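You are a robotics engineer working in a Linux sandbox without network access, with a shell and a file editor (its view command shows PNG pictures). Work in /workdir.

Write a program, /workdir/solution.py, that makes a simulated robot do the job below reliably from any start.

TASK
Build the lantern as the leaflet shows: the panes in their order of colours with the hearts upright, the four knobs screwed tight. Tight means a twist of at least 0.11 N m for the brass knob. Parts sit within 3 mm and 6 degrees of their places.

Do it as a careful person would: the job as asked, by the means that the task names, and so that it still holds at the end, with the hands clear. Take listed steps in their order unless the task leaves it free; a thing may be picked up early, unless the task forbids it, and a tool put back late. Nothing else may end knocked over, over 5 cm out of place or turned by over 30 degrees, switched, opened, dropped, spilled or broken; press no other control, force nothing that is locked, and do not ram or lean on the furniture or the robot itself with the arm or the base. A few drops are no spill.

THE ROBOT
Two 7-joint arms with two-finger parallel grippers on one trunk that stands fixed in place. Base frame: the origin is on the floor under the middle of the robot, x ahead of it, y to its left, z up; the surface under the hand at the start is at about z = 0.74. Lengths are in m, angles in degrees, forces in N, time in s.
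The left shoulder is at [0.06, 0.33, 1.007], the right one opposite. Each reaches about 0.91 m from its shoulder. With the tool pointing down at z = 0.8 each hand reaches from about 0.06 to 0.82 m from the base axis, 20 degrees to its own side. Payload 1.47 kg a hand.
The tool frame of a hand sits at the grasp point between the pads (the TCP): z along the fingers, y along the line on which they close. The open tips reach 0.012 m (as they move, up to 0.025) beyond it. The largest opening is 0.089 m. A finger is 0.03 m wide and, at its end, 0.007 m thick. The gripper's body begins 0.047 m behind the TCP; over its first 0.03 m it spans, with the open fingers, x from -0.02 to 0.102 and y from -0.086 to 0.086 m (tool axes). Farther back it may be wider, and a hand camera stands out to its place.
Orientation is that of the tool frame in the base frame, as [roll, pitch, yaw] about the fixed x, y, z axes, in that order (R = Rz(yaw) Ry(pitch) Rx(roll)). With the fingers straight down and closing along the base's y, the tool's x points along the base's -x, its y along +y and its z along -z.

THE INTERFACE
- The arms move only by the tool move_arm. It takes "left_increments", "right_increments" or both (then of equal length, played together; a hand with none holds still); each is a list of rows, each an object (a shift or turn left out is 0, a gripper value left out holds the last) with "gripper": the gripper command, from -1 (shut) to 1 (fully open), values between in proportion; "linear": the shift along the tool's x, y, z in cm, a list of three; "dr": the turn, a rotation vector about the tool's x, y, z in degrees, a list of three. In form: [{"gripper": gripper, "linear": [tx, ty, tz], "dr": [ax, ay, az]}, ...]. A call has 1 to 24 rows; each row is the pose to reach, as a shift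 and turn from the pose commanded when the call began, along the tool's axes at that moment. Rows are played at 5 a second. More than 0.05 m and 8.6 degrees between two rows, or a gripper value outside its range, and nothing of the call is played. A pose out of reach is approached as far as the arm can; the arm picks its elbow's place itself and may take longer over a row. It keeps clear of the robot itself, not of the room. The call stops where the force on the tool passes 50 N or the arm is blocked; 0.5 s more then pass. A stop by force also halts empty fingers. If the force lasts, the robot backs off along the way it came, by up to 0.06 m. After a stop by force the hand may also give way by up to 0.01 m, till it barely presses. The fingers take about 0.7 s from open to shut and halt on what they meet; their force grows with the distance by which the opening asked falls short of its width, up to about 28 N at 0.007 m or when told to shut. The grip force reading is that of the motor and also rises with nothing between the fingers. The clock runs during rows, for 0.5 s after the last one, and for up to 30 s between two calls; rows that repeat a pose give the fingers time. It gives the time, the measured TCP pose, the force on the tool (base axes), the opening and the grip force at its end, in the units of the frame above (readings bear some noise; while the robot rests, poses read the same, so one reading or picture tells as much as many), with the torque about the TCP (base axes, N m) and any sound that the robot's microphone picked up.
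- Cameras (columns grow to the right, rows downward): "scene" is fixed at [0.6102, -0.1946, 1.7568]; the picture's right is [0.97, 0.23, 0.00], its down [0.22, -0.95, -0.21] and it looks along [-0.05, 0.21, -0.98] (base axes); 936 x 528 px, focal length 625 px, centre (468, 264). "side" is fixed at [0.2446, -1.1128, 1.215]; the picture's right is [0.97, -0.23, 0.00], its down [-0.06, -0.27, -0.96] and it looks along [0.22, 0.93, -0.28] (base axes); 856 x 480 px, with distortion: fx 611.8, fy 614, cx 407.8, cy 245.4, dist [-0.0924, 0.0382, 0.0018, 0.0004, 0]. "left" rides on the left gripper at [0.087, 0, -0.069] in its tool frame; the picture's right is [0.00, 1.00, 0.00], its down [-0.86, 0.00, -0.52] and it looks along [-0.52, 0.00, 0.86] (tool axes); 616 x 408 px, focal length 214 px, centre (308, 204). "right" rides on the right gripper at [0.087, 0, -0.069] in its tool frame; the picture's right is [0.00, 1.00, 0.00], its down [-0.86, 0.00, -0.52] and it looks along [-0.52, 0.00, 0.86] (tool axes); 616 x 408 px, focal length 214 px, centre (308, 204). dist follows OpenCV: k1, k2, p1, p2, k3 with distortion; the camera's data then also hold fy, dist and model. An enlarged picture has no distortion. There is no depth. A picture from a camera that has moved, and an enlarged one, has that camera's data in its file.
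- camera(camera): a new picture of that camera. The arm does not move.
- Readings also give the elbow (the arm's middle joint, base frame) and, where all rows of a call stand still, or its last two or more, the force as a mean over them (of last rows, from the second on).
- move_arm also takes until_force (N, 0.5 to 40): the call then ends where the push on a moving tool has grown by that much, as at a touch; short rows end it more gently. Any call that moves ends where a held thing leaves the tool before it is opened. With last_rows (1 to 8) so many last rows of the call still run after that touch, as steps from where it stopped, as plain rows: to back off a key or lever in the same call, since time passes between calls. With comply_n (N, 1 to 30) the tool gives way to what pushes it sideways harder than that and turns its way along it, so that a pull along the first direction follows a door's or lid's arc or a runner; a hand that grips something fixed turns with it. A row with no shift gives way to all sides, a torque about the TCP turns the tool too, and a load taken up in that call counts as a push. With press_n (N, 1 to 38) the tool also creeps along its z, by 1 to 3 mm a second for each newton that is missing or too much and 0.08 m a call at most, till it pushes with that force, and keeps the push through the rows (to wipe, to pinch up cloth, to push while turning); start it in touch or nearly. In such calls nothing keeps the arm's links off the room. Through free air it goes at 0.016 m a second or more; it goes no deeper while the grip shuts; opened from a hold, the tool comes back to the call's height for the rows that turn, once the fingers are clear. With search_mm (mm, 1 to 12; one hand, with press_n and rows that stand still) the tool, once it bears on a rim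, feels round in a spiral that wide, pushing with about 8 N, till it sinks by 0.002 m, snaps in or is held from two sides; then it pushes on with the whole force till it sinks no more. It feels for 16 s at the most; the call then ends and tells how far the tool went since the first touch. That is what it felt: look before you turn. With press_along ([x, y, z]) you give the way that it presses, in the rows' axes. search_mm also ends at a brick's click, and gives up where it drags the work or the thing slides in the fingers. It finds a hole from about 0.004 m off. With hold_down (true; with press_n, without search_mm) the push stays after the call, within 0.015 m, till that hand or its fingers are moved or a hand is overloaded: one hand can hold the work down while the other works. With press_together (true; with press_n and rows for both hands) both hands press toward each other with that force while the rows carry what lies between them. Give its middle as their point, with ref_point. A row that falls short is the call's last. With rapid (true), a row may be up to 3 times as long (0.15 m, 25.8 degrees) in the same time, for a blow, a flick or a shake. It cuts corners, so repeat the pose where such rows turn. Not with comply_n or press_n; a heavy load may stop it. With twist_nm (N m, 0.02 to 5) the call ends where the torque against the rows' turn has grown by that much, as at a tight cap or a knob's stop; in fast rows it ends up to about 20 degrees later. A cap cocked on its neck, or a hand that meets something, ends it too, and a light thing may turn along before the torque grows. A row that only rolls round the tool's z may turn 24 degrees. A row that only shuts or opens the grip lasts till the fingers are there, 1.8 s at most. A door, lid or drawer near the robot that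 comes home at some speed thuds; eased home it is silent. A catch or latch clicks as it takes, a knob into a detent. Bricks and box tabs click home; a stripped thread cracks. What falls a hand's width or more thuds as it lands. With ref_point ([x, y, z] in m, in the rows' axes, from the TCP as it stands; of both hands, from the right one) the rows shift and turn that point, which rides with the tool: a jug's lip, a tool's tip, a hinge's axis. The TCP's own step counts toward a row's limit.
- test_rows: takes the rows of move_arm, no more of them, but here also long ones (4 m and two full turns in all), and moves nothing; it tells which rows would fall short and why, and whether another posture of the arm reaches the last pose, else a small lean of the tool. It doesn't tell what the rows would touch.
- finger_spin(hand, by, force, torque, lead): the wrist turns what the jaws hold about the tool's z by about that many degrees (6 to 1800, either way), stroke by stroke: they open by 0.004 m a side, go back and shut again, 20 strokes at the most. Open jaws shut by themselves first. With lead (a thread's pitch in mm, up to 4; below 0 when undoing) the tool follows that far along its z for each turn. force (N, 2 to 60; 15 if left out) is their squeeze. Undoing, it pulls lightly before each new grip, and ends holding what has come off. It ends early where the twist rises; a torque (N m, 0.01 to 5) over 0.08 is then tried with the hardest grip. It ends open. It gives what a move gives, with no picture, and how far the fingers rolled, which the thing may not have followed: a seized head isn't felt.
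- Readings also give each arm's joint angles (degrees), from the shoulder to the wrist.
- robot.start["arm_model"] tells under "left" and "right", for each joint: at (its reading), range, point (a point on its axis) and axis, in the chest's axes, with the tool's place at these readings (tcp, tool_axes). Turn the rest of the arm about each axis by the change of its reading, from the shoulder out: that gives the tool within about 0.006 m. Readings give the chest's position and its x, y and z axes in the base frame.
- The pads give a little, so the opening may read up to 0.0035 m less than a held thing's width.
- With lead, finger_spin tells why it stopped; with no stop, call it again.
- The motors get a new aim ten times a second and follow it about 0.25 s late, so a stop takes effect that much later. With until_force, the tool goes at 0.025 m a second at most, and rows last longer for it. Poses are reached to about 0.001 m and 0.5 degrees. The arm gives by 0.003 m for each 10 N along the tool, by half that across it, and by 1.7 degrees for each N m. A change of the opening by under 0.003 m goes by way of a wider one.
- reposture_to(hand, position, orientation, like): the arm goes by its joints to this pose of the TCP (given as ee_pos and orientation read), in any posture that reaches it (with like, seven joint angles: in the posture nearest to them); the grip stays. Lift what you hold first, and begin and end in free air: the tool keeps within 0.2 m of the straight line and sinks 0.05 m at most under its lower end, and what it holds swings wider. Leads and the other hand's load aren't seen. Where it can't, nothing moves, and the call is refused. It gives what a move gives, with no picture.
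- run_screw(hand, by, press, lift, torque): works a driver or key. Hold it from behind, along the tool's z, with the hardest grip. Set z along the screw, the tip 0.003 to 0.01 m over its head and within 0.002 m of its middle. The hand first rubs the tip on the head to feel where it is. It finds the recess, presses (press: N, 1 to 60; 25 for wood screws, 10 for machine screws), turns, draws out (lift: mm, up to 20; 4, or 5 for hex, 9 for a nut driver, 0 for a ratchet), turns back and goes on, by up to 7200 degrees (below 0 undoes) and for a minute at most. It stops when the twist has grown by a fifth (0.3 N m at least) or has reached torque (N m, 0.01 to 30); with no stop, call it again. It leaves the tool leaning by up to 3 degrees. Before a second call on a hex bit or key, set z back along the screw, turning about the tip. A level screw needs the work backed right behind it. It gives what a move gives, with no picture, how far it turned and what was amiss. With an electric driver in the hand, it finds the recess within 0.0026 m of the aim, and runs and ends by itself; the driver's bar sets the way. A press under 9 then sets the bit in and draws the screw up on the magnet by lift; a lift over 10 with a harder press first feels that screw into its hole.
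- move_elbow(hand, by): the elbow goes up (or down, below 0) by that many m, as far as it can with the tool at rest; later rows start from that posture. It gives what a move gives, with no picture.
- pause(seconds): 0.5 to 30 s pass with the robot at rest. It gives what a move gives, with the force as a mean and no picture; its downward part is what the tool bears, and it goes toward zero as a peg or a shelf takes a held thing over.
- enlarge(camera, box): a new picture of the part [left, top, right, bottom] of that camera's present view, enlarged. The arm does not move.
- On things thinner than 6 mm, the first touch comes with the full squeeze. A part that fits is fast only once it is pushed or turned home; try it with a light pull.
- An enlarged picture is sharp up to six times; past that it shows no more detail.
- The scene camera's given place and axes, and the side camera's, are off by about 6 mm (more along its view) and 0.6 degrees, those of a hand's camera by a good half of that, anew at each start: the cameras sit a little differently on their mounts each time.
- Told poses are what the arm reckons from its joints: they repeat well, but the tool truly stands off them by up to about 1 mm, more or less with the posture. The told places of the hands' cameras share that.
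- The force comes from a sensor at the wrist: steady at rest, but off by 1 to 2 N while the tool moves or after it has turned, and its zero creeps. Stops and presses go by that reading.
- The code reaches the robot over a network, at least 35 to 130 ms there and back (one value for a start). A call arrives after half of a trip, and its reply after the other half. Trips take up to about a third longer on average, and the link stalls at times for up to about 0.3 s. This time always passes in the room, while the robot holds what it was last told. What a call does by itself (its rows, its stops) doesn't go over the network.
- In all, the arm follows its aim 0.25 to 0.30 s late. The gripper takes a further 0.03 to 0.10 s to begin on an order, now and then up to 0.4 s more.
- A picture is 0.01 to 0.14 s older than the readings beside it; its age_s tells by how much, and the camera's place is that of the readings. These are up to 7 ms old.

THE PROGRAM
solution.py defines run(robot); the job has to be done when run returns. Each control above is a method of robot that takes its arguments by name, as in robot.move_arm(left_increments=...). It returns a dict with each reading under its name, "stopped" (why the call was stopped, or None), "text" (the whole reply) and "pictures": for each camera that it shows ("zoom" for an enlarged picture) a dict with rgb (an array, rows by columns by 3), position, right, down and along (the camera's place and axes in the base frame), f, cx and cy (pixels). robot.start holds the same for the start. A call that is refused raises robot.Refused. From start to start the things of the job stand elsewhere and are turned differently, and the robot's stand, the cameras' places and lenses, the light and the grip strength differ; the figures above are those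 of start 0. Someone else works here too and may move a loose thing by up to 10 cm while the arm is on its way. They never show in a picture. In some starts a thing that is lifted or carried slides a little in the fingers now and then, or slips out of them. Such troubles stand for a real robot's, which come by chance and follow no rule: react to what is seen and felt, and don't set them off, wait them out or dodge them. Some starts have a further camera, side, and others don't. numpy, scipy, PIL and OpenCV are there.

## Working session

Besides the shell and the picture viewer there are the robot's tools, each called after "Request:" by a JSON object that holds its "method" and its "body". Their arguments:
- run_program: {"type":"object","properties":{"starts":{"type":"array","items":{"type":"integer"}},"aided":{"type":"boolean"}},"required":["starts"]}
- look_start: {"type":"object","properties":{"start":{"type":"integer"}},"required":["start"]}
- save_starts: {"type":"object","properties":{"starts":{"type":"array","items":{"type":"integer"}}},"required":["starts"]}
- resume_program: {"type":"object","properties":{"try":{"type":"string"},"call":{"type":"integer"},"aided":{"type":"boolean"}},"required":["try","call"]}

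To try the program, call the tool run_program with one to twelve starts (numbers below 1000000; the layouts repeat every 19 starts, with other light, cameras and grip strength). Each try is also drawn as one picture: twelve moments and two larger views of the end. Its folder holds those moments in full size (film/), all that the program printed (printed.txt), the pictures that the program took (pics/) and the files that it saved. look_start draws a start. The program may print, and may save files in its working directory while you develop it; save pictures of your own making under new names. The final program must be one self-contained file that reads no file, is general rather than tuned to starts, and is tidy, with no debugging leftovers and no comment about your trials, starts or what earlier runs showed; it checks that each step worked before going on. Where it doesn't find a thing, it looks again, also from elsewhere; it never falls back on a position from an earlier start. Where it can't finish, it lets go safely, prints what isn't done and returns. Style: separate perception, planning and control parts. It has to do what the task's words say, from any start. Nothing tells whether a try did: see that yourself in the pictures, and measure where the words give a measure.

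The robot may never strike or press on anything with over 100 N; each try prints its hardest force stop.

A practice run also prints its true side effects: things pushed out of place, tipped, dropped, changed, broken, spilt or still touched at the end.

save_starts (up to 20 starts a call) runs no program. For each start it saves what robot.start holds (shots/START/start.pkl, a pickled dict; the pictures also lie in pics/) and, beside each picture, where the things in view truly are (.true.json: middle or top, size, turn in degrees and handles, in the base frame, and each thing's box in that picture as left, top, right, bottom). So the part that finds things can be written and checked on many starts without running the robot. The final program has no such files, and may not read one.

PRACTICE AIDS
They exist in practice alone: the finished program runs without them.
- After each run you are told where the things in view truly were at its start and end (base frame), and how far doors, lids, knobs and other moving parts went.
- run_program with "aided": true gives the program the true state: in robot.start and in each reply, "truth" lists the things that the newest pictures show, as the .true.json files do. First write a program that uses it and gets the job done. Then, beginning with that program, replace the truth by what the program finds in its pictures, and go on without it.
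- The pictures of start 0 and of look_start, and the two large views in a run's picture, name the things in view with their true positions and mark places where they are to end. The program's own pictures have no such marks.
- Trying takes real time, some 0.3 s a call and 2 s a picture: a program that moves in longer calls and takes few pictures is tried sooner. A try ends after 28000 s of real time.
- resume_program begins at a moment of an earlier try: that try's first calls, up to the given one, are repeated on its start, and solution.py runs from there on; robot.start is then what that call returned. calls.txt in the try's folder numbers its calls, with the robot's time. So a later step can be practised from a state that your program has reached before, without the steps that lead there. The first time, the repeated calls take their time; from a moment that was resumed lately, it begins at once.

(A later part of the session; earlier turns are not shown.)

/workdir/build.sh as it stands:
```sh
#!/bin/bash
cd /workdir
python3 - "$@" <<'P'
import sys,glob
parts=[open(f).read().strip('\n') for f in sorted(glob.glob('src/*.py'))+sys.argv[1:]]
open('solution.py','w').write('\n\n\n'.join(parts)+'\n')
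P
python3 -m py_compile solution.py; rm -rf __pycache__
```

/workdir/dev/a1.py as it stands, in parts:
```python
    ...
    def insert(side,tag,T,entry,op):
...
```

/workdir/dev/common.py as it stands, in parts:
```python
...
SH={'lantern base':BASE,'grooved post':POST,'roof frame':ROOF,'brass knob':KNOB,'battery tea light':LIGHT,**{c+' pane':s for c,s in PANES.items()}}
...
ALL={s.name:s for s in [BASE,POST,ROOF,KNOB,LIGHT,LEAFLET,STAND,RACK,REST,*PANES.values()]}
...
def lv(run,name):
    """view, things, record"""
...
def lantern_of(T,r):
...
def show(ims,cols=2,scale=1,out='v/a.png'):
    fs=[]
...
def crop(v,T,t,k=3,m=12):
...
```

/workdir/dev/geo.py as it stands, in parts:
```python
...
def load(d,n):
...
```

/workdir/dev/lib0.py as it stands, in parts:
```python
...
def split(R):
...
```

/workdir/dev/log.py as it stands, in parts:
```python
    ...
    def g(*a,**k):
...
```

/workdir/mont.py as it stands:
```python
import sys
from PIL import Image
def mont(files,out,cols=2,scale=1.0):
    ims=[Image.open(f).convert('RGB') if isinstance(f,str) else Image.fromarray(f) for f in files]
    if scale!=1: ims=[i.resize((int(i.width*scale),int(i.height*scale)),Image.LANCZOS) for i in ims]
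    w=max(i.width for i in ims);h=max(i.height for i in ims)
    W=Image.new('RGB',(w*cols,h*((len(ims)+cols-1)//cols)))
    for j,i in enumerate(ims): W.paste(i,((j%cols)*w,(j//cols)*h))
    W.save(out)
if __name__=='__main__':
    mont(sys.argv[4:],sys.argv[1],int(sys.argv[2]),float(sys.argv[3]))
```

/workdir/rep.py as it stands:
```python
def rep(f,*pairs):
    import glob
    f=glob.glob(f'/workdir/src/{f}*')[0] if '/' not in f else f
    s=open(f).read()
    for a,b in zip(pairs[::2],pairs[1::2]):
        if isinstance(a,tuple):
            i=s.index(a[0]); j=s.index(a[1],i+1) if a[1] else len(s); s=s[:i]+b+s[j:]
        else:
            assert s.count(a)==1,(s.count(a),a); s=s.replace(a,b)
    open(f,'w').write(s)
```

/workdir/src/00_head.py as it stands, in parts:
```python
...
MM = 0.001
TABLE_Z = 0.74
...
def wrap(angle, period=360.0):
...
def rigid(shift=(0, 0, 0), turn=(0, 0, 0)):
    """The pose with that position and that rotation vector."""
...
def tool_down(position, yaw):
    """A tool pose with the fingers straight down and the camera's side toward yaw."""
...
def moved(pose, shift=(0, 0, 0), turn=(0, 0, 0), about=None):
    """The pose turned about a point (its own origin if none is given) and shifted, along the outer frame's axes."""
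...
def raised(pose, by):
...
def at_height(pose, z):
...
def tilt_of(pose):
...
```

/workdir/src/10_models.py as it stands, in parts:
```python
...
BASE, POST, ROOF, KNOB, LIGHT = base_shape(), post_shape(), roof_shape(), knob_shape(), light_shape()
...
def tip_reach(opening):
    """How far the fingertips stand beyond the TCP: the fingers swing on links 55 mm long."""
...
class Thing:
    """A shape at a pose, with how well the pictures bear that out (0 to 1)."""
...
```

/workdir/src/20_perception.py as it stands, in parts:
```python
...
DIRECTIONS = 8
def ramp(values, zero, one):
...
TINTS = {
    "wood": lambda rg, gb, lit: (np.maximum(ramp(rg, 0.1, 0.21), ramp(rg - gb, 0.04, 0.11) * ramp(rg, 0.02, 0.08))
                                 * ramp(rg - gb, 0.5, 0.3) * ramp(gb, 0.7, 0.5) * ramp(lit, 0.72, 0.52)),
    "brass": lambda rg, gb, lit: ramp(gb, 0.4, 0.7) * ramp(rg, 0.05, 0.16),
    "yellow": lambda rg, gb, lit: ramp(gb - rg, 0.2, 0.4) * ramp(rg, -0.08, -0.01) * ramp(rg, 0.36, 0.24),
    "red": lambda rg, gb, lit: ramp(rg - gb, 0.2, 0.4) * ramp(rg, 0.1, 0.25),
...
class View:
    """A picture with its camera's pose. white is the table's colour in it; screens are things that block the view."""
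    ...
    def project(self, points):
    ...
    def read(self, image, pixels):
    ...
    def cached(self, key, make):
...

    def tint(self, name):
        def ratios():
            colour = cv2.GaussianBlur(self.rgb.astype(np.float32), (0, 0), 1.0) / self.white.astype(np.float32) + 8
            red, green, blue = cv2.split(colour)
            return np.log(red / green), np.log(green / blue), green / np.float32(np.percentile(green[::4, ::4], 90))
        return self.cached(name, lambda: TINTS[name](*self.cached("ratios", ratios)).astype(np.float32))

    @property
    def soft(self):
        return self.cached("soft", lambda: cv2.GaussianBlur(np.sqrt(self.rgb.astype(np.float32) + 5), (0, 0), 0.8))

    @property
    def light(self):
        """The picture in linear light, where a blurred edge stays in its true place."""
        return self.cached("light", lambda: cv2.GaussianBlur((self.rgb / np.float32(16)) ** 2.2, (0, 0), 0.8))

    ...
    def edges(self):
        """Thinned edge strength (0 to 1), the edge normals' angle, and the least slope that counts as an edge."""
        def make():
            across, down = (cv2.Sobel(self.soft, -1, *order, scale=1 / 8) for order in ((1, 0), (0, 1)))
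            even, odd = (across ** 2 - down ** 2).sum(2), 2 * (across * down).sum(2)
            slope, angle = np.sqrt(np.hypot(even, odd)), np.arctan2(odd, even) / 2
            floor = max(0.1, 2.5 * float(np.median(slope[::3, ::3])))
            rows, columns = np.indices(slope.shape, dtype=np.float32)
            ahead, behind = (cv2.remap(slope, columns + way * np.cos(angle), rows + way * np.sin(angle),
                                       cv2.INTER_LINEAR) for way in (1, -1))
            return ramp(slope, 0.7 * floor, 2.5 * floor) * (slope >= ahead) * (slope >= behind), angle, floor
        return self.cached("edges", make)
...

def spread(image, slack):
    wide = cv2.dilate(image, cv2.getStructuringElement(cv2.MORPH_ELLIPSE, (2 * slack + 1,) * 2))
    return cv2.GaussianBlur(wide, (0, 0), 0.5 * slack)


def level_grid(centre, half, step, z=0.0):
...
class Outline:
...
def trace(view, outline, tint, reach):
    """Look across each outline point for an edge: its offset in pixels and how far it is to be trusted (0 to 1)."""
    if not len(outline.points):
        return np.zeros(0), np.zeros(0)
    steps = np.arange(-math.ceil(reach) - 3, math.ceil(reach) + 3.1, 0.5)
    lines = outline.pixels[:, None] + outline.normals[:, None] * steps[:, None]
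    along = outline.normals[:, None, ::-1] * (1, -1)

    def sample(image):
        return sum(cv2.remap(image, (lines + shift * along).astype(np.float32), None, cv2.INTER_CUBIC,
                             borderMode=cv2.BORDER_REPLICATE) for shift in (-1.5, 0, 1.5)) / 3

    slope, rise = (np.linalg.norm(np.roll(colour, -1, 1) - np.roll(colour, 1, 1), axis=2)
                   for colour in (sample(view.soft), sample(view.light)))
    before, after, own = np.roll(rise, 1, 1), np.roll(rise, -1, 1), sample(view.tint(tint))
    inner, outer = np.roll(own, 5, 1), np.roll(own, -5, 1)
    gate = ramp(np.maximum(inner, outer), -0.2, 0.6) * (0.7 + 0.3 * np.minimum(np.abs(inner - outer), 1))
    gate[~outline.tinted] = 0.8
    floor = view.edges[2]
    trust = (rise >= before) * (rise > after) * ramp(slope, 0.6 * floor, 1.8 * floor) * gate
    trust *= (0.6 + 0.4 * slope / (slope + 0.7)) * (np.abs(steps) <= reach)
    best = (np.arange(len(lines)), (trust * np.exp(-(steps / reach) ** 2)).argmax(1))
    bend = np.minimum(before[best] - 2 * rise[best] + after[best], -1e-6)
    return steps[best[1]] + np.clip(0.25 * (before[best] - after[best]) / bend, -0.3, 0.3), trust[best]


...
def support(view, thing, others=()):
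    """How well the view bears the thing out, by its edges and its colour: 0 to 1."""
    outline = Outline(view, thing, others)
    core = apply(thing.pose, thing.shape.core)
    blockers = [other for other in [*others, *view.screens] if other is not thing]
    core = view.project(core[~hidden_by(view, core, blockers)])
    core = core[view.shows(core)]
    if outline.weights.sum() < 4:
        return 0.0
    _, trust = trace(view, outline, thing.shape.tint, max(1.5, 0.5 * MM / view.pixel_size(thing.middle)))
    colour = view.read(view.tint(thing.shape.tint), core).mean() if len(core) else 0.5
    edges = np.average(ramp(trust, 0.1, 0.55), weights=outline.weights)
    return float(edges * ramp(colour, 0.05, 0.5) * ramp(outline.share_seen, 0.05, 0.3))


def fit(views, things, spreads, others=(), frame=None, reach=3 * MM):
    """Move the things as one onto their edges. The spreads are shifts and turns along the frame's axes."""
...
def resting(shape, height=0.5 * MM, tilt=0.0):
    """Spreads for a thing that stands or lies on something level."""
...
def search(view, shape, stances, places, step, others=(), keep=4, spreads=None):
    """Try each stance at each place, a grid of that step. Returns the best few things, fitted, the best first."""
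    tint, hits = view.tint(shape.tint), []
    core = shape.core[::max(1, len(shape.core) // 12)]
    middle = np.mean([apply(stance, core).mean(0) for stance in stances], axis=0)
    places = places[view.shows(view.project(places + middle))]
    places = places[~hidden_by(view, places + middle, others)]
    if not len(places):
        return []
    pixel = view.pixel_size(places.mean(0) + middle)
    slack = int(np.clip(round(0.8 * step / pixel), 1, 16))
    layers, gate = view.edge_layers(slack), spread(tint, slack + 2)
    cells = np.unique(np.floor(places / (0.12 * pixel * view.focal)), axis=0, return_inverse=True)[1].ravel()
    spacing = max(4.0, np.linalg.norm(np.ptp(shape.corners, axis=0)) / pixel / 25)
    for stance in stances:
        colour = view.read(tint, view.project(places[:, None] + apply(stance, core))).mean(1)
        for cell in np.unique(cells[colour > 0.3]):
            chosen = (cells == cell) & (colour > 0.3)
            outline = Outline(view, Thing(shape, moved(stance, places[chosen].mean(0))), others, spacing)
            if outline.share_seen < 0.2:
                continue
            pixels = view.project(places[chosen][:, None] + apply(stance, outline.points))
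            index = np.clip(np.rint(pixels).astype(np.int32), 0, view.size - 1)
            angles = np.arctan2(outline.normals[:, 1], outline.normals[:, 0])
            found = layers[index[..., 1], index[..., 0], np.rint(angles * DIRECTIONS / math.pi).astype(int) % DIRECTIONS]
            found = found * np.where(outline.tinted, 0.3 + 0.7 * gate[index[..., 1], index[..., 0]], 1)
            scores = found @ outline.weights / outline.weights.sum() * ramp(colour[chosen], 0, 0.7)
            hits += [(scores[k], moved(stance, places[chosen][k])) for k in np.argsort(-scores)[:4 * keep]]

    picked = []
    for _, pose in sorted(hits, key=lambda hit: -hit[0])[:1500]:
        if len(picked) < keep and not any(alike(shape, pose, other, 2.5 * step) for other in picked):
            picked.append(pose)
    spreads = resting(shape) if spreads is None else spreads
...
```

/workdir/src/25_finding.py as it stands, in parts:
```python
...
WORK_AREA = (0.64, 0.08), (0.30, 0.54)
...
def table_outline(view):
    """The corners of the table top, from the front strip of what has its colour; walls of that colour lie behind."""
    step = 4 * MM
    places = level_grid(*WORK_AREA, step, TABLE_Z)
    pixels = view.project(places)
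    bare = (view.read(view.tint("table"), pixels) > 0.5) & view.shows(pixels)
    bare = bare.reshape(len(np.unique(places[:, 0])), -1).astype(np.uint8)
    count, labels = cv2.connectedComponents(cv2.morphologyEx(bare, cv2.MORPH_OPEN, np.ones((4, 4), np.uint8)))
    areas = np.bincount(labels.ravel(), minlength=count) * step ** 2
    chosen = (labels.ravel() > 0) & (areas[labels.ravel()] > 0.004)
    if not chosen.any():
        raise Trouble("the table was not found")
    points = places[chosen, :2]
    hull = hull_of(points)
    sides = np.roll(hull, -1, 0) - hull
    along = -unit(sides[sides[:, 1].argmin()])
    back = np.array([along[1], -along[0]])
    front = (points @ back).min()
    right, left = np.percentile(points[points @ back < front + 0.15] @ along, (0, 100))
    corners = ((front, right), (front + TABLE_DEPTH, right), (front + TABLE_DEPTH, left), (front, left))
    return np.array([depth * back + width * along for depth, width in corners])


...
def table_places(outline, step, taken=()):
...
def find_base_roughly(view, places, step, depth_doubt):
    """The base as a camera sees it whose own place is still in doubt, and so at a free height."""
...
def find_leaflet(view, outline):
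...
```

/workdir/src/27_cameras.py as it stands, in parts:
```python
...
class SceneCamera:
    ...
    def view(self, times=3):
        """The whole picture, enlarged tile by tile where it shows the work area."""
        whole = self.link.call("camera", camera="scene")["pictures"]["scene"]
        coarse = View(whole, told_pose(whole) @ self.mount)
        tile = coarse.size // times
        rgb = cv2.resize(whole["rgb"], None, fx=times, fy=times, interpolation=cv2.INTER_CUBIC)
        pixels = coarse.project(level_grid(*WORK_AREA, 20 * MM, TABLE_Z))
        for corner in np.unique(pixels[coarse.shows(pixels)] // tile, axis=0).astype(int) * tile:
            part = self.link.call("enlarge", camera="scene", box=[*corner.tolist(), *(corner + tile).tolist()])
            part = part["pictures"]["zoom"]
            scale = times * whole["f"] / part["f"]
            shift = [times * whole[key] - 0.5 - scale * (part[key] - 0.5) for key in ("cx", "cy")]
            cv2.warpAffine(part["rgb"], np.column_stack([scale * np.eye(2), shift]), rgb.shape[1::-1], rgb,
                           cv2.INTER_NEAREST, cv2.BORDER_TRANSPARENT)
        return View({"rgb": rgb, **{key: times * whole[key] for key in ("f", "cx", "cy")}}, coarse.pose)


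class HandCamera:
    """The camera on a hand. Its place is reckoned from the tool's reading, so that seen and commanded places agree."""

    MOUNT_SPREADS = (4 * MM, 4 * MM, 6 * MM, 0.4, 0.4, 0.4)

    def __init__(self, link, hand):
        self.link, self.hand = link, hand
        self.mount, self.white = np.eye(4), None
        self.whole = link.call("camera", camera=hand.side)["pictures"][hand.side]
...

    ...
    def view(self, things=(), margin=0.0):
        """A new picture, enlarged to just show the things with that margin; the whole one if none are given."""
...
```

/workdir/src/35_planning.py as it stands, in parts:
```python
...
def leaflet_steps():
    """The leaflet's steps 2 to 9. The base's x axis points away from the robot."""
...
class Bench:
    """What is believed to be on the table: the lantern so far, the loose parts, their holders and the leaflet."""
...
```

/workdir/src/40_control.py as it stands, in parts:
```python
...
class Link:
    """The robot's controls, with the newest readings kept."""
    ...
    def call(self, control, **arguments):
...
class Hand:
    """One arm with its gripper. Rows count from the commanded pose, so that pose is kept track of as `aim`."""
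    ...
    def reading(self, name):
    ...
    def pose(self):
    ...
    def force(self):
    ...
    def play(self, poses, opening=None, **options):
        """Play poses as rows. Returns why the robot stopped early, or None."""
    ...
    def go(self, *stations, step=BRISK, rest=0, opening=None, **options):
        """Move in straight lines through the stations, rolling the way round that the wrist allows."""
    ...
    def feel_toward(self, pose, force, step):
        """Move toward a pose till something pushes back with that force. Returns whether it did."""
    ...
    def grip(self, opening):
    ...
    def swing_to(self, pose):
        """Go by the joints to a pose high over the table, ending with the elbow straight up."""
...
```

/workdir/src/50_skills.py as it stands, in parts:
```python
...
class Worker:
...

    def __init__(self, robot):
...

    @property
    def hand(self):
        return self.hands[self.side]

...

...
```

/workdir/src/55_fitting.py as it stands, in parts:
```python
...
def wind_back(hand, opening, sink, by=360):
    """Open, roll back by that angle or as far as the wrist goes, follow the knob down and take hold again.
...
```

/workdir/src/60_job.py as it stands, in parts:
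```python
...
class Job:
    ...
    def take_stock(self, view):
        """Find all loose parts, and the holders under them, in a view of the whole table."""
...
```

```bash
cd /workdir; cat > /tmp/t.py <<'E'
exec(open('dev/common.py').read())
ims=[]
for run,n in (('012_start97',42),('012_start100',45),('012_start111',37),('012_start96',55),('012_start96',36),('012_start96',63)):
    v,T,r=lv(run,n); print(run,n,r['load'] and r['load'][0],v.size); ims.append(cv2.resize(v.rgb,(616,408)))
show(ims,2,1)
E
python3 /tmp/t.py
```

```text
012_start97 42 yellow pane [616 408]
012_start100 45 yellow pane [616 408]
012_start111 37 blue pane [616 408]
012_start96 55 red pane [616 408]
012_start96 36 tea light [616 408]
012_start96 63 knob [616 408]
```

View /workdir/v/a.png

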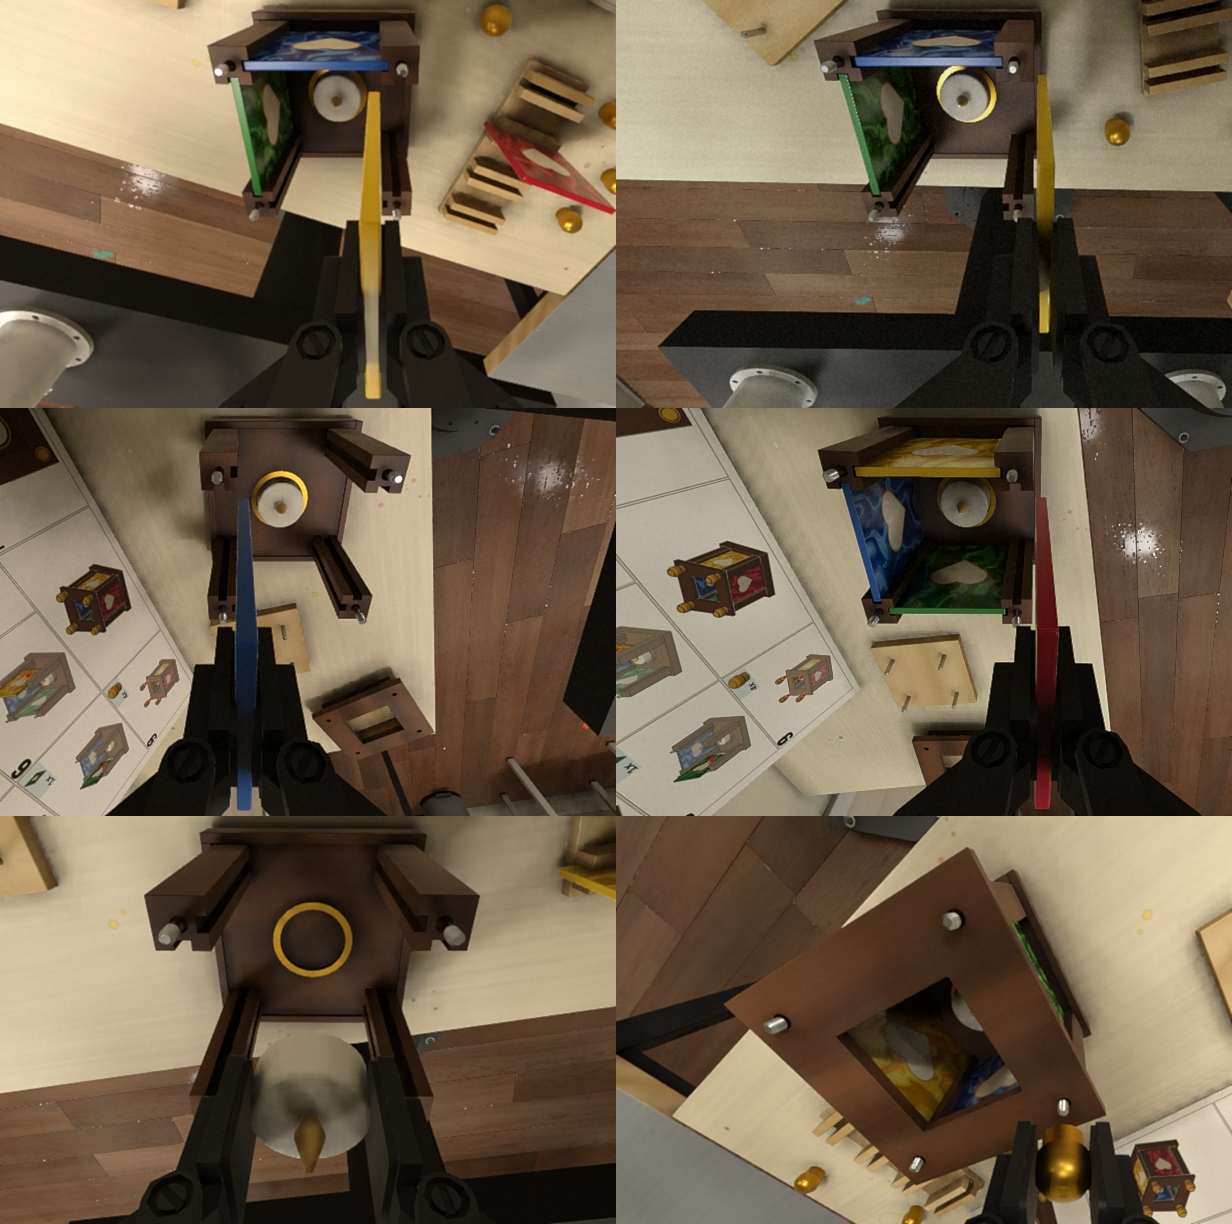

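```bash
cd /workdir; for s in 106 111 101; do grep -n "roll\|===== install back left knob\|twists" runs/012_start$s/log.txt | cut -c1-130 | head -14; done
cat > dev/x1.py <<'E'
def run(robot):
    link=Link(robot); h=Hand(link,'left')
    def yaw():
        r=link.call('camera',camera='scene'); return [(t['centre'],t['yaw']) for t in r['truth'] if t['name']=='roof frame']
    print(yaw())
    for press in (0,10,20,30):
        idle=wind_back(h,0.038,0.0); f0=h.force[2]; top=h.aim.copy()
        for i in range(14):
            if h.force[2]-f0>press-2: break
            h.go(raised(h.aim,-min(2.0,(press-(h.force[2]-f0))*0.3)*MM),rest=2)
        tw=[]
        for i in range(9):
            h.play([h.aim@rigid(turn=(0,0,7))]*3); tw.append((round(100*(h.twist-idle)),round(h.force[2]-f0)))
        print(press,'z',round(h.pose[2,3]*1000,1),round(h.aim[2,3]*1000,1),tw,yaw(),link.readings['text'][-80:])
        h.go(at_height(h.aim,top[2,3]),rest=2)
    h.grip(0.038); h.go(raised(h.aim,.05))
E
./build.sh dev/x1.py
```

```text
174: 698 #284 ===== install back left knob
183: 739 #301 roll False 335 -> j7 -147 z 900.0 F [-0.4  0.6 -0.1] tw -0.05
184: 763 #309 roll False 334 -> j7 -146 z 900.0 F [ 0.1  0.7 -0.9] tw -0.01
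185: 784 #314 roll False 334 -> j7 -146 z 899.1 F [1.  1.6 0.1] tw -0.03
186: 804 #319 roll False 334 -> j7 -145 z 898.5 F [0.8 1.5 0. ] tw -0.03
187: 824 #324 roll False 334 -> j7 -146 z 898.3 F [-0.1  0.8 -0.7] tw -0.02
188: 846 #329 roll False 334 -> j7 -146 z 897.4 F [ 0.8  1.2 -0.2] tw -0.02
190: 863 #334 roll True 334 -> j7 22 z 896.4 F [2.4 1.5 0. ] tw -0.03
292:1072 #492 ===== install back left knob
303:1132 #519 roll False 321 -> j7 -148 z 899.3 F [-2.1  2.4  2.1] tw 0.02
304:1155 #527 roll False 321 -> j7 -148 z 898.8 F [-0.1  3.1 -1.1] tw 0.02
305:1174 #532 roll False 322 -> j7 -148 z 897.3 F [-1.3  2.6 -1.9] tw -0.01
306:1194 #537 roll False 321 -> j7 -148 z 896.5 F [-0.8  2.4 -2.2] tw -0.01
307:1208 #541 roll False 321 -> j7 -148 z 896.1 F [-1.   2.3 -0.2] tw -0.01
308:1226 #546 roll False 321 -> j7 -148 z 895.4 F [-0.4  1.9 -0.5] tw -0.01
310:1243 #551 roll True 321 -> j7 -68 z 895.0 F [-1.5  4.9 -0.9] tw -0.07
185: 721 #301 ===== install back left knob
194: 757 #317 roll False 339 -> j7 -150 z 899.8 F [ 2.9 -1.5  1.5] tw 0.02
195: 781 #325 roll False 338 -> j7 -150 z 898.7 F [-0.5 -0.3 -1.4] tw 0.01
196: 802 #330 roll False 338 -> j7 -150 z 897.7 F [-1.1  0.2 -0.2] tw 0.0
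197: 814 #334 roll False 339 -> j7 -150 z 897.2 F [-0.4  0.5  0.2] tw -0.01
198: 834 #339 roll False 338 -> j7 -150 z 896.1 F [-0.6  0.  -1.8] tw 0.02
199: 848 #343 roll False 338 -> j7 -150 z 896.1 F [ 0.   0.3 -0.9] tw -0.01
201: 866 #348 roll True 338 -> j7 38 z 895.5 F [1.  1.5 0.1] tw -0.09
202: 874 #354 twists [ 0. 10. 17. 18.]
214: 926 #379 roll False 323 -> j7 -150 z 898.8 F [-0.2  0.7  0.7] tw -0.05
215: 948 #387 roll False 322 -> j7 -150 z 898.3 F [ 0.1  0.5 -0.1] tw -0.05
216: 967 #392 roll False 323 -> j7 -150 z 897.7 F [-0.5  0.2 -0.6] tw -0.02
217: 984 #397 roll False 322 -> j7 -150 z 897.2 F [-2.  -2.3  0.7] tw -0.02
218:1002 #402 roll False 322 -> j7 -150 z 896.2 F [ 0.5 -0.2  0.1] tw -0.05
```

Request:
{"method": "resume_program", "body": {"try": "012_start106", "call": 334, "aided": true}}

```text
start 106: the program ran to its end; ended at 973 s after 86 calls; force stops 0; side effects: none; picture: runs/013_start106/film.png
truly, at the start (base frame, m): lantern base middle [0.669, -0.01, 0.806], turned -49.0 degrees; grooved post middle [0.589, 0.193, 0.802], turned -108.0 degrees; grooved post middle [0.571, 0.136, 0.802], turned -18.0 degrees; grooved post middle [0.646, 0.175, 0.802], turned -108.0 degrees; grooved post middle [0.628, 0.118, 0.802], turned 162.0 degrees; red pane middle [0.703, -0.154, 0.799], turned -85.0 degrees; yellow pane middle [0.614, -0.161, 0.799], turned -85.0 degrees; blue pane middle [0.748, -0.15, 0.799], turned -85.0 degrees; green pane middle [0.658, -0.157, 0.799], turned -85.0 degrees; battery tea light middle [0.545, -0.025, 0.759], turned -2.0 degrees; roof frame middle [0.637, 0.319, 0.764], turned -108.0 degrees; brass knob middle [0.726, -0.293, 0.753], turned -143.0 degrees; brass knob middle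 [0.676, -0.236, 0.753], turned -38.0 degrees; brass knob middle [0.54, -0.172, 0.753], turned -125.0 degrees; brass knob middle [0.572, -0.278, 0.753], turned 50.0 degrees; post stand middle [0.609, 0.156, 0.757], turned -108.0 degrees
truly, at the end (base frame, m): lantern base middle [0.566, 0.063, 0.806], turned -142.0 degrees; grooved post middle [0.503, 0.071, 0.808], turned -52.0 degrees; grooved post middle [0.558, 0.0, 0.808], turned 38.0 degrees; grooved post middle [0.575, 0.127, 0.808], turned -142.0 degrees; grooved post middle [0.63, 0.055, 0.808], turned 128.0 degrees; red pane middle [0.538, 0.099, 0.807], turned -142.0 degrees; yellow pane middle [0.531, 0.035, 0.807], turned -52.0 degrees; blue pane middle [0.593, 0.027, 0.807], turned -142.0 degrees; green pane middle [0.602, 0.091, 0.807], turned -52.0 degrees; battery tea light middle [0.565, 0.062, 0.777], turned -8.0 degrees; roof frame middle [0.567, 0.063, 0.862], turned 127.0 degrees; brass knob middle [0.726, -0.293, 0.753], turned -143.0 degrees; brass knob middle [0.676, -0.236, 0.753], turned -38.0 degrees; brass knob middle [0.63, 0.055, 0.879], turned -91.0 degrees; brass knob middle [0.572, -0.278, 0.753], turned 50.0 degrees; post stand middle [0.627, 0.177, 0.757], turned -120.0 degrees
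[([0.579, 0.01, 0.862], -179.0)]
0 z 896.6 896.4 [(4, 0), (7, 0), (13, 0), (7, 0), (2, 0), (1, 0), (7, 0), (12, 0), (12, 0)] [([0.563, 0.036, 0.862], 153.0)] -0.0001, 1.0069]
chest axes: [[1.0, 0.0, 0.0], [0.0, 1.0, 0.0], [0.0, 0.0, 1.0]]
10 z 893.9 895.5 [(13, 9), (11, 8), (15, 7), (17, 7), (14, 5), (18, 6), (17, 6), (15, 5), (19, 5)] [([0.563, 0.043, 0.862], 147.0)] , 1.0069]
chest axes: [[1.0, 0.0, 0.0001], [0.0, 1.0, 0.0], [-0.0001, 0.0, 1.0]]
20 z 891.5 889.6 [(23, 19), (21, 18), (25, 19), (23, 19), (25, 18), (29, 18), (28, 18), (30, 18), (27, 18)] [([0.564, 0.044, 0.862], 145.0)] , 1.0069]
chest axes: [[1.0, 0.0, 0.0005], [0.0, 1.0, 0.0], [-0.0005, 0.0, 1.0]]
30 z 891.7 890.6 [(37, 28), (40, 27), (52, 27), (54, 26), (47, 26), (55, 26), (51, 26), (46, 26), (40, 27)] [([0.567, 0.064, 0.862], 128.0)] 069]
chest axes: [[1.0, 0.0, 0.001], [0.0, 1.0, 0.0001], [-0.001, -0.0001, 1.0]]
```

```bash
cd /workdir; cat > dev/x1.py <<'E'
np.set_printoptions(precision=1,suppress=True)
def run(robot):
    link=Link(robot); h=Hand(link,'left'); g=Hand(link,'right')
    def tr():
        r=link.call('enlarge',camera='left',box=[0,0,600,400]); T=r['truth']
        roof=[t for t in T if t['name']=='roof frame'][0]; k=[t for t in T if t['name']=='brass knob' and t['centre'][2]>.8]
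        return roof, k and wrap(k[0]['yaw']-roof['yaw'])
    roof,k=tr(); print(roof['centre'],roof['yaw'],k)
    P=np.array([roof['centre'][0],roof['centre'][1]-.048,.866])
    tip=tip_reach(0)
    pose=tool_down(P,-90)@rigid(turn=(0,-55,0))@rigid((-.015,0,-tip))
    print('z axis',pose[:3,2])
    g.swing_to(tool_down((.5,-.25,1.02),-90))
    print(g.go(moved(pose,(0,-.06,.05)),raised(pose,.012),opening=0.0,rest=2),g.reading('joint angles'))
    f0=g.force
    print(g.feel_toward(raised(pose,-.012),4,1.5*MM),(g.pose-pose)[:3,3]*1000,g.force-f0)
    g.play([raised(g.aim,-2*MM)]*3); print((g.pose-pose)[:3,3]*1000,g.force-f0)
    idle=wind_back(h,0.038,0.0); h.grip(0.038); z=[]
    for i in range(8):
        s=h.play([h.aim@rigid(turn=(0,0,a)) for a in (20,40,40,40)]); z.append((round(100*(h.twist-idle)),s))
    print('idle',z,g.force-f0)
    idle=wind_back(h,0.038,0.0); print(h.reading('finger_force'))
    for j in range(6):
        tw=[]
        for i in range(3):
            h.play([h.aim@rigid(turn=(0,0,7))]*3); tw.append(round(100*(h.twist-idle)))
            if 'crack' in link.readings['text']: print('crack')
        roof,k=tr(); print(tw,'roof',roof['yaw'],'knob',k,'F',g.force-f0,h.force)
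    r=link.call('finger_spin',hand='left',by=200,force=40,torque=0.3); print(r['text'][:700]); print(tr()[1],tr()[0]['yaw'])
    h.aim=h.pose; h.grip(0.038); h.go(raised(h.aim,.05)); g.go(raised(g.aim,.05))
E
./build.sh dev/x1.py
```

```text
(no output)
```

Request:
{"method": "resume_program", "body": {"try": "012_start106", "call": 334, "aided": true}}

```text
start 106: the program ran to its end; ended at 942 s after 53 calls; force stops 0; side effects: none; picture: runs/014_start106/film.png
truly, at the start (base frame, m): lantern base middle [0.669, -0.01, 0.806], turned -49.0 degrees; grooved post middle [0.589, 0.193, 0.802], turned -108.0 degrees; grooved post middle [0.571, 0.136, 0.802], turned -18.0 degrees; grooved post middle [0.646, 0.175, 0.802], turned -108.0 degrees; grooved post middle [0.628, 0.118, 0.802], turned 162.0 degrees; red pane middle [0.703, -0.154, 0.799], turned -85.0 degrees; yellow pane middle [0.614, -0.161, 0.799], turned -85.0 degrees; blue pane middle [0.748, -0.15, 0.799], turned -85.0 degrees; green pane middle [0.658, -0.157, 0.799], turned -85.0 degrees; battery tea light middle [0.545, -0.025, 0.759], turned -2.0 degrees; roof frame middle [0.637, 0.319, 0.764], turned -108.0 degrees; brass knob middle [0.726, -0.293, 0.753], turned -143.0 degrees; brass knob middle [0.676, -0.236, 0.753], turned -38.0 degrees; brass knob middle [0.54, -0.172, 0.753], turned -125.0 degrees; brass knob middle [0.572, -0.278, 0.753], turned 50.0 degrees; post stand middle [0.609, 0.156, 0.757], turned -108.0 degrees
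truly, at the end (base frame, m): lantern base middle [0.579, 0.011, 0.806], turned -90.0 degrees; grooved post middle [0.534, -0.034, 0.808], turned 0.0 degrees; grooved post middle [0.624, -0.034, 0.808], turned 89.0 degrees; grooved post middle [0.534, 0.056, 0.808], turned -90.0 degrees; grooved post middle [0.624, 0.056, 0.808], turned -179.0 degrees; red pane middle [0.533, 0.01, 0.807], turned -90.0 degrees; yellow pane middle [0.579, -0.034, 0.807], turned 0.0 degrees; blue pane middle [0.624, 0.01, 0.807], turned -90.0 degrees; green pane middle [0.579, 0.056, 0.807], turned 0.0 degrees; battery tea light middle [0.579, 0.01, 0.777], turned 44.0 degrees; roof frame middle [0.579, 0.011, 0.862], turned 180.0 degrees; brass knob middle [0.726, -0.293, 0.753], turned -143.0 degrees; brass knob middle [0.676, -0.236, 0.753], turned -38.0 degrees; brass knob middle [0.625, 0.056, 0.879], turned -83.0 degrees; brass knob middle [0.572, -0.278, 0.753], turned 50.0 degrees; post stand middle [0.608, 0.156, 0.757], turned -108.0 degrees
[0.579, 0.01, 0.862] -179.0 -133.0
z axis [-0.   0.8 -0.6]
None [8.7, 23.0, 4.7, 110.1, 68.0, 57.0, 57.4]
True [ 0.4 -0.3  0.1] [-0.6  0.6  1.2]
[ 0.3 -0.3 -0. ] [-0.8 -0.2  3.7]
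idle [(2, None), (4, None), (4, None), (3, None), (4, None), (1, None), (0, None), (-2, None)] [-0.9  0.1  4. ]
28.3
[2, 5, 2] roof -179.0 knob -154.0 F [-1.2  0.3  3.9] [ 0.4 -0.1  0. ]
[7, 6, 2] roof -179.0 knob -175.0 F [-1.   0.3  4.2] [ 0.9 -0.1  0.1]
[12, 11, 15] roof -179.0 knob 164.0 F [-1.1  0.2  4.1] [ 1.  -0.2  0. ]
[20, 16, 20] roof -179.0 knob 143.0 F [-1.4  0.2  4.1] [ 1.  -0.2  0. ]
[18, 22, 24] roof -179.0 knob 122.0 F [-1.1  0.3  3.9] [ 1.1 -0.1  0.1]
[27, 18, 23] roof -180.0 knob 115.0 F [-0.8  0.4  4.1] [ 2.7 -0.8  0.1]
time: 938.3
left_ee_pos: [0.6257, 0.0557, 0.8965]
left_orientation: [-179.9, 0.2, 175.9]
left_wrist_force: [-0.3, 0.1, -0.1]
left_mean force: [-0.34, 0.03, -0.06]
left_wrist_torque: [0.02, -0.03, -0.02]
left_grip_width: 0.0323
left_finger_force: 0.0
left_joint angles: [-2.8, 41.5, 41.3, 79.7, -27.9, 69.0, -142.9]
left_elbow: [0.2849, 0.3062, 1.2001]
right_ee_pos: [0.5794, -0.049, 0.8922]
right_orientation: [-179.7, 55.0, -89.6]
right_wrist_force: [0.0, 0.1, 3.6]
right_mean force: [-0.09, 0.14, 3.56]
right_wrist_torque: [0.03, 0.03, 0.03]
right_grip_width: 0.0
right_finger_force: 22.2
right_joint angles: [8.5, 24.5, 5.0, 109.9, 68.8, 56.5, 55.9]
right_elbow: [0.2259, -0.3008, 1.2521]
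chest po
97.0 180.0
```

```bash
cd /workdir
cat > /tmp/t.py <<'E'
exec(open('dev/common.py').read())
ims=[]
for run,n in (('012_start96',10),('012_start96',34),('012_start96',35),('012_start96',36),('012_start96',12),('012_start111',27)):
    v,T,r=lv(run,n)
    if r['load']: t=Thing(LIGHT,r['tool']@r['load'][1])
    else: t=[x for x in T if x.shape is LIGHT][0]
    t=fit([v],[t],resting(LIGHT,1*MM),[x for x in T if x is not t])[0]; print(t.support)
    try:
        im=crop(v,[],t,3); k=400/max(im.shape[:2]); im=cv2.resize(im,None,fx=k,fy=k,interpolation=cv2.INTER_AREA); o=np.zeros((400,400,3),np.uint8); o[:im.shape[0],:im.shape[1]]=im[:400,:400]; ims.append(o)
    except Exception as e: print(e)
show(ims,3,1)
E
python3 /tmp/t.py; for s in 96 97 100 101 106 110 111 112; do grep "=====\|inspect" runs/012_start$s/log.txt | awk '/=====/{n=$NF} /inspect/{print n,$4,$5,$6,$7,$8,$9}'; done | tr -d '[]' | tr '|' ' ' | awk '{n[$1]++; for(i=2;i<=7;i++){a=$i<0?-$i:$i; if(a>m[$1,i])m[$1,i]=a}; if(!($1 in lo)||$8<lo[$1])lo[$1]=$8} END{for(k in n){printf "%s n=%d ",k,n[k]; for(i=2;i<=7;i++)printf "%.1f ",m[k,i]; print lo[k]}}'
```

```text
0.6204358288556283
0.6485994911631467
0.6397619430752273
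0.3239507483583683
0.5189704819166283
0.0
light n=7 1.3 3.1 0.8 0.2 0.1 0.0 0.64
frame n=5 0.0 0.1 0.1 0.2 0.1 0.0 0.90
knob n=1 0.2 0.4 0.3 0.0 0.0 0.0 0.98
post n=32 1.3 1.1 1.5 0.7 0.3 0.8 0.85
pane n=24 2.1 1.2 1.6 0.6 0.1 1.3 0.97
```

View /workdir/v/a.png

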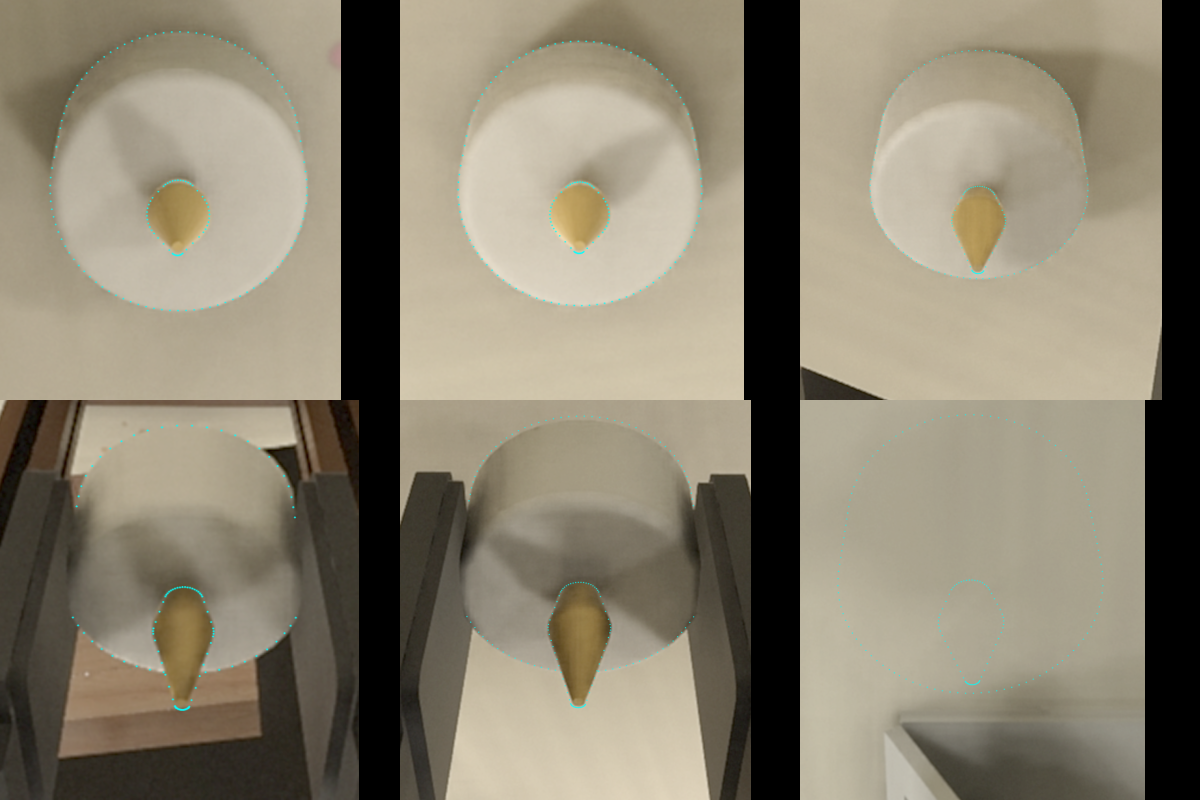

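```bash
cd /workdir; cp -r src /tmp/src_012; cat > /tmp/e.py <<'E'
import sys; sys.path.insert(0,'/workdir')
from rep import rep
rep('20',
('    def tint(self, name):','    @property\n    def soft'),'''    def tint(self, name):
        """How much each pixel looks like that material, from 0 to 255."""
        def make():
            colour = cv2.GaussianBlur(self.rgb / self.white.astype(np.float32), (0, 0), 1.0) + 8
            bright, strips = np.float32(np.percentile(colour[::4, ::4, 1], 90)), []
            for red, green, blue in map(cv2.split, np.array_split(colour, 16)):
                ratios = np.log(red / green), np.log(green / blue), green / bright
                strips.append(np.array([255 * rule(*ratios) for rule in TINTS.values()], np.uint8))
            return dict(zip(TINTS, np.concatenate(strips, axis=1)))
        return self.cached("tints", make)[name]

    def tint_at(self, name, pixels):
        return self.read(self.tint(name), pixels) / 255

''',
('            across, down = (cv2.Sobel','            slope, angle ='),'''            even = odd = 0
            for channel in cv2.split(self.soft):
                across, down = (cv2.Sobel(channel, -1, *order, scale=1 / 8) for order in ((1, 0), (0, 1)))
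                even += across ** 2 - down ** 2
                odd += 2 * across * down
''',
('            rows, columns = np.indices','            return ramp(slope, 0.7'),'''            return ramp(slope, 0.7 * floor, 2.5 * floor) * crests(slope, angle), angle, floor
XX''',
'XX            return ramp(slope, 0.7 * floor, 2.5 * floor) * (slope >= ahead) * (slope >= behind), angle, floor\n','',
('        def make():\n            strength, angle, _','def spread('),'''        if self.cache.get("slack") != slack:
            strength, angle, _ = self.edges
            layers = self.cached("layers", lambda: np.zeros((*angle.shape, DIRECTIONS), np.uint8))
            for index in range(DIRECTIONS):
                off = np.abs(wrap(angle - np.float32(index * math.pi / DIRECTIONS), math.pi))
                layers[..., index] = spread((255 * strength * ramp(off, 0.42, 0.26)).astype(np.uint8), slack)
            self.cache["slack"] = slack
        return self.cache["layers"]


def steepest(image):
    """The slope of a colour image and the angle in which it is steepest."""
    even = odd = 0
    for channel in range(3):
        across, down = (cv2.Sobel(image[..., channel], -1, *order, scale=1 / 8) for order in ((1, 0), (0, 1)))
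        even += across ** 2 - down ** 2
        odd += 2 * across * down
    return np.sqrt(np.hypot(even, odd)), np.arctan2(odd, even) / 2


def crests(slope, angle):
    rows, columns = np.indices(slope.shape, dtype=np.float32, sparse=True)
    ahead, behind = (cv2.remap(slope, columns + way * np.cos(angle), rows + way * np.sin(angle), cv2.INTER_LINEAR)
                     for way in (1, -1))
    return (slope >= ahead) & (slope >= behind)


''',
('            even = odd = 0\n            for channel in cv2.split','            floor = max('),'            slope, angle = steepest(self.soft)\n',
'borderMode=cv2.BORDER_REPLICATE) for shift in (-1.5, 0, 1.5)) / 3','borderMode=cv2.BORDER_REPLICATE) / 3 for shift in (-1.5, 0, 1.5))',
'sample(view.tint(tint))\n','sample(view.tint(tint)) / 255\n',
'view.read(view.tint(thing.shape.tint), core).mean()','view.tint_at(thing.shape.tint, core).mean()',
'    tint, hits = view.tint(shape.tint), []\n    core = shape.core[::max(1, len(shape.core) // 12)]','    core, hits = shape.core[::max(1, len(shape.core) // 12)], []',
'spread(tint, slack + 2)','spread(view.tint(shape.tint), slack + 2)',
'view.read(tint, view.project(','view.tint_at(shape.tint, view.project(',
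'0.3 + 0.7 * gate[index[..., 1], index[..., 0]], 1)','0.3 + 0.7 / 255 * gate[index[..., 1], index[..., 0]], 1)')
rep('25','view.read(view.tint("table"), pixels)','view.tint_at("table", pixels)')
rep('27',('        return View({"rgb": rgb, **','\n\nclass HandCamera'),'''        (left, top), (right, bottom) = (times * np.clip([pixels.min(0) - 30, pixels.max(0) + 30], 0, coarse.size)).astype(int)
        return View({"rgb": rgb[top:bottom, left:right].copy(), "f": times * whole["f"], "cx": times * whole["cx"] - left,
                     "cy": times * whole["cy"] - top}, coarse.pose)
''','"""The whole picture, enlarged tile by tile where it shows the work area."""','"""The work area, enlarged tile by tile."""')
E
python3 /tmp/e.py; cat > /tmp/t.py <<'E'
exec(open('dev/common.py').read())
import resource
M=lambda:resource.getrusage(0).ru_maxrss//1024
v,T,r=lv('012_start96',29); print(M())
px=v.project(level_grid(*WORK_AREA,.02,TABLE_Z)); (l,t),(rr,b)=np.clip([px.min(0)-90,px.max(0)+90],0,v.size).astype(int)
v=View(dict(rgb=v.rgb[t:b,l:rr].copy(),f=v.focal,cx=v.picture['cx']-l,cy=v.picture['cy']-t),v.pose); print(v.size)
t0=time.time()
tab=table_outline(v); print(M(),time.time()-t0)
s=find_base_roughly(v,table_places(tab,.005),.005,.015); print(M(),time.time()-t0)
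lf=find_leaflet(v,tab); print(M(),time.time()-t0,lf.support)
j=Job.__new__(Job); j.bench=Bench(); j.steps=leaflet_steps(); j.bench.table=tab; j.bench.leaflet=lf; j.bench.base=lantern_of(T,r)[0]
j.take_stock(v); print(M(),time.time()-t0,[(t.shape.name,round(t.support,2)) for t in j.bench.loose])
E
python3 /tmp/t.py
```

```text
122
[2630 1584]
242 0.2451014518737793
389 5.893593072891235
389 11.086634159088135 0.9824655554406918
389 26.021366119384766 [('roof frame', 0.99), ('post', 0.94), ('blue pane', 0.81), ('green pane', 0.78), ('yellow pane', 0.56), ('red pane', 0.81), ('knob', 1.0), ('knob', 0.97), ('knob', 0.97), ('knob', 0.96), ('tea light', 0.84)]
```

```bash
cd /workdir; cat > /tmp/e.py <<'E'
import sys; sys.path.insert(0,'/workdir')
from rep import rep
rep('20',('    @property\n    def soft','    @property\n    def edges'),'''    def toned(self, curve):
        image = cv2.LUT(self.rgb, curve(np.arange(256, dtype=np.float32)))
        return cv2.GaussianBlur(image, (0, 0), 0.8, image)

    @property
    def soft(self):
        return self.cached("soft", lambda: self.toned(lambda level: np.sqrt(level + 5)))

    @property
    def light(self):
        """The picture in linear light, where a blurred edge stays in its true place."""
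        return self.cached("light", lambda: self.toned(lambda level: (level / 16) ** 2.2))

''','self.rgb = picture["rgb"]','self.rgb = np.ascontiguousarray(picture["rgb"], np.uint8)')
E
python3 /tmp/e.py; python3 /tmp/t.py
cat > dev/inhand.py <<'E'
exec(open('dev/common.py').read())
def cases():
    for d in sorted(glob.glob('runs/01[2-9]*/views.pkl')+glob.glob('runs/0[2-9]*/views.pkl')):
        run=d.split('/')[1]; V=pickle.load(open(d,'rb'))
        for n,r in V.items():
            if r['load'] and r['truth']:
                sh=ALL[r['load'][0]]; bel=Thing(sh,r['tool']@r['load'][1])
                c=[t for t in r['truth'] if SH.get(t['name']) is sh and np.linalg.norm(t['centre']-bel.middle)<.04]
                if c: yield run,n,sh,c[0]
E
cat > /tmp/t2.py <<'E'
exec(open('dev/inhand.py').read())
for run,n,sh,t in cases():
    v,T,r=lv(run+'/',n); bel=Thing(sh,r['tool']@r['load'][1]); d=(t['centre']-bel.middle)@r['tool'][:3,:3]*1000
    if abs(d).max()>2.2: print(run,n,sh.name,d,t.get('tilt'),round(tilt_of(bel.pose),1))
print(t)
E
python3 /tmp/t2.py
```

```text
122
[2630 1584]
243 0.22439908981323242
342 6.006513595581055
384 11.500255584716797 0.9824655554406918
386 26.697860717773438 [('roof frame', 0.99), ('post', 0.94), ('blue pane', 0.81), ('green pane', 0.78), ('yellow pane', 0.56), ('red pane', 0.81), ('knob', 1.0), ('knob', 0.97), ('knob', 0.97), ('knob', 0.96), ('tea light', 0.84)]Traceback (most recent call last):
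  File "/tmp/t2.py", line 3, in <module>
    v,T,r=lv(run+'/',n); bel=Thing(sh,r['tool']@r['load'][1]); d=(t['centre']-bel.middle)@r['tool'][:3,:3]*1000
          ~~^^^^^^^^^^^
  File "<string>", line 40, in lv
NotADirectoryError: [Errno 20] Not a directory: '/workdir/runs/012_start100/v008.png/views.pkl'
```

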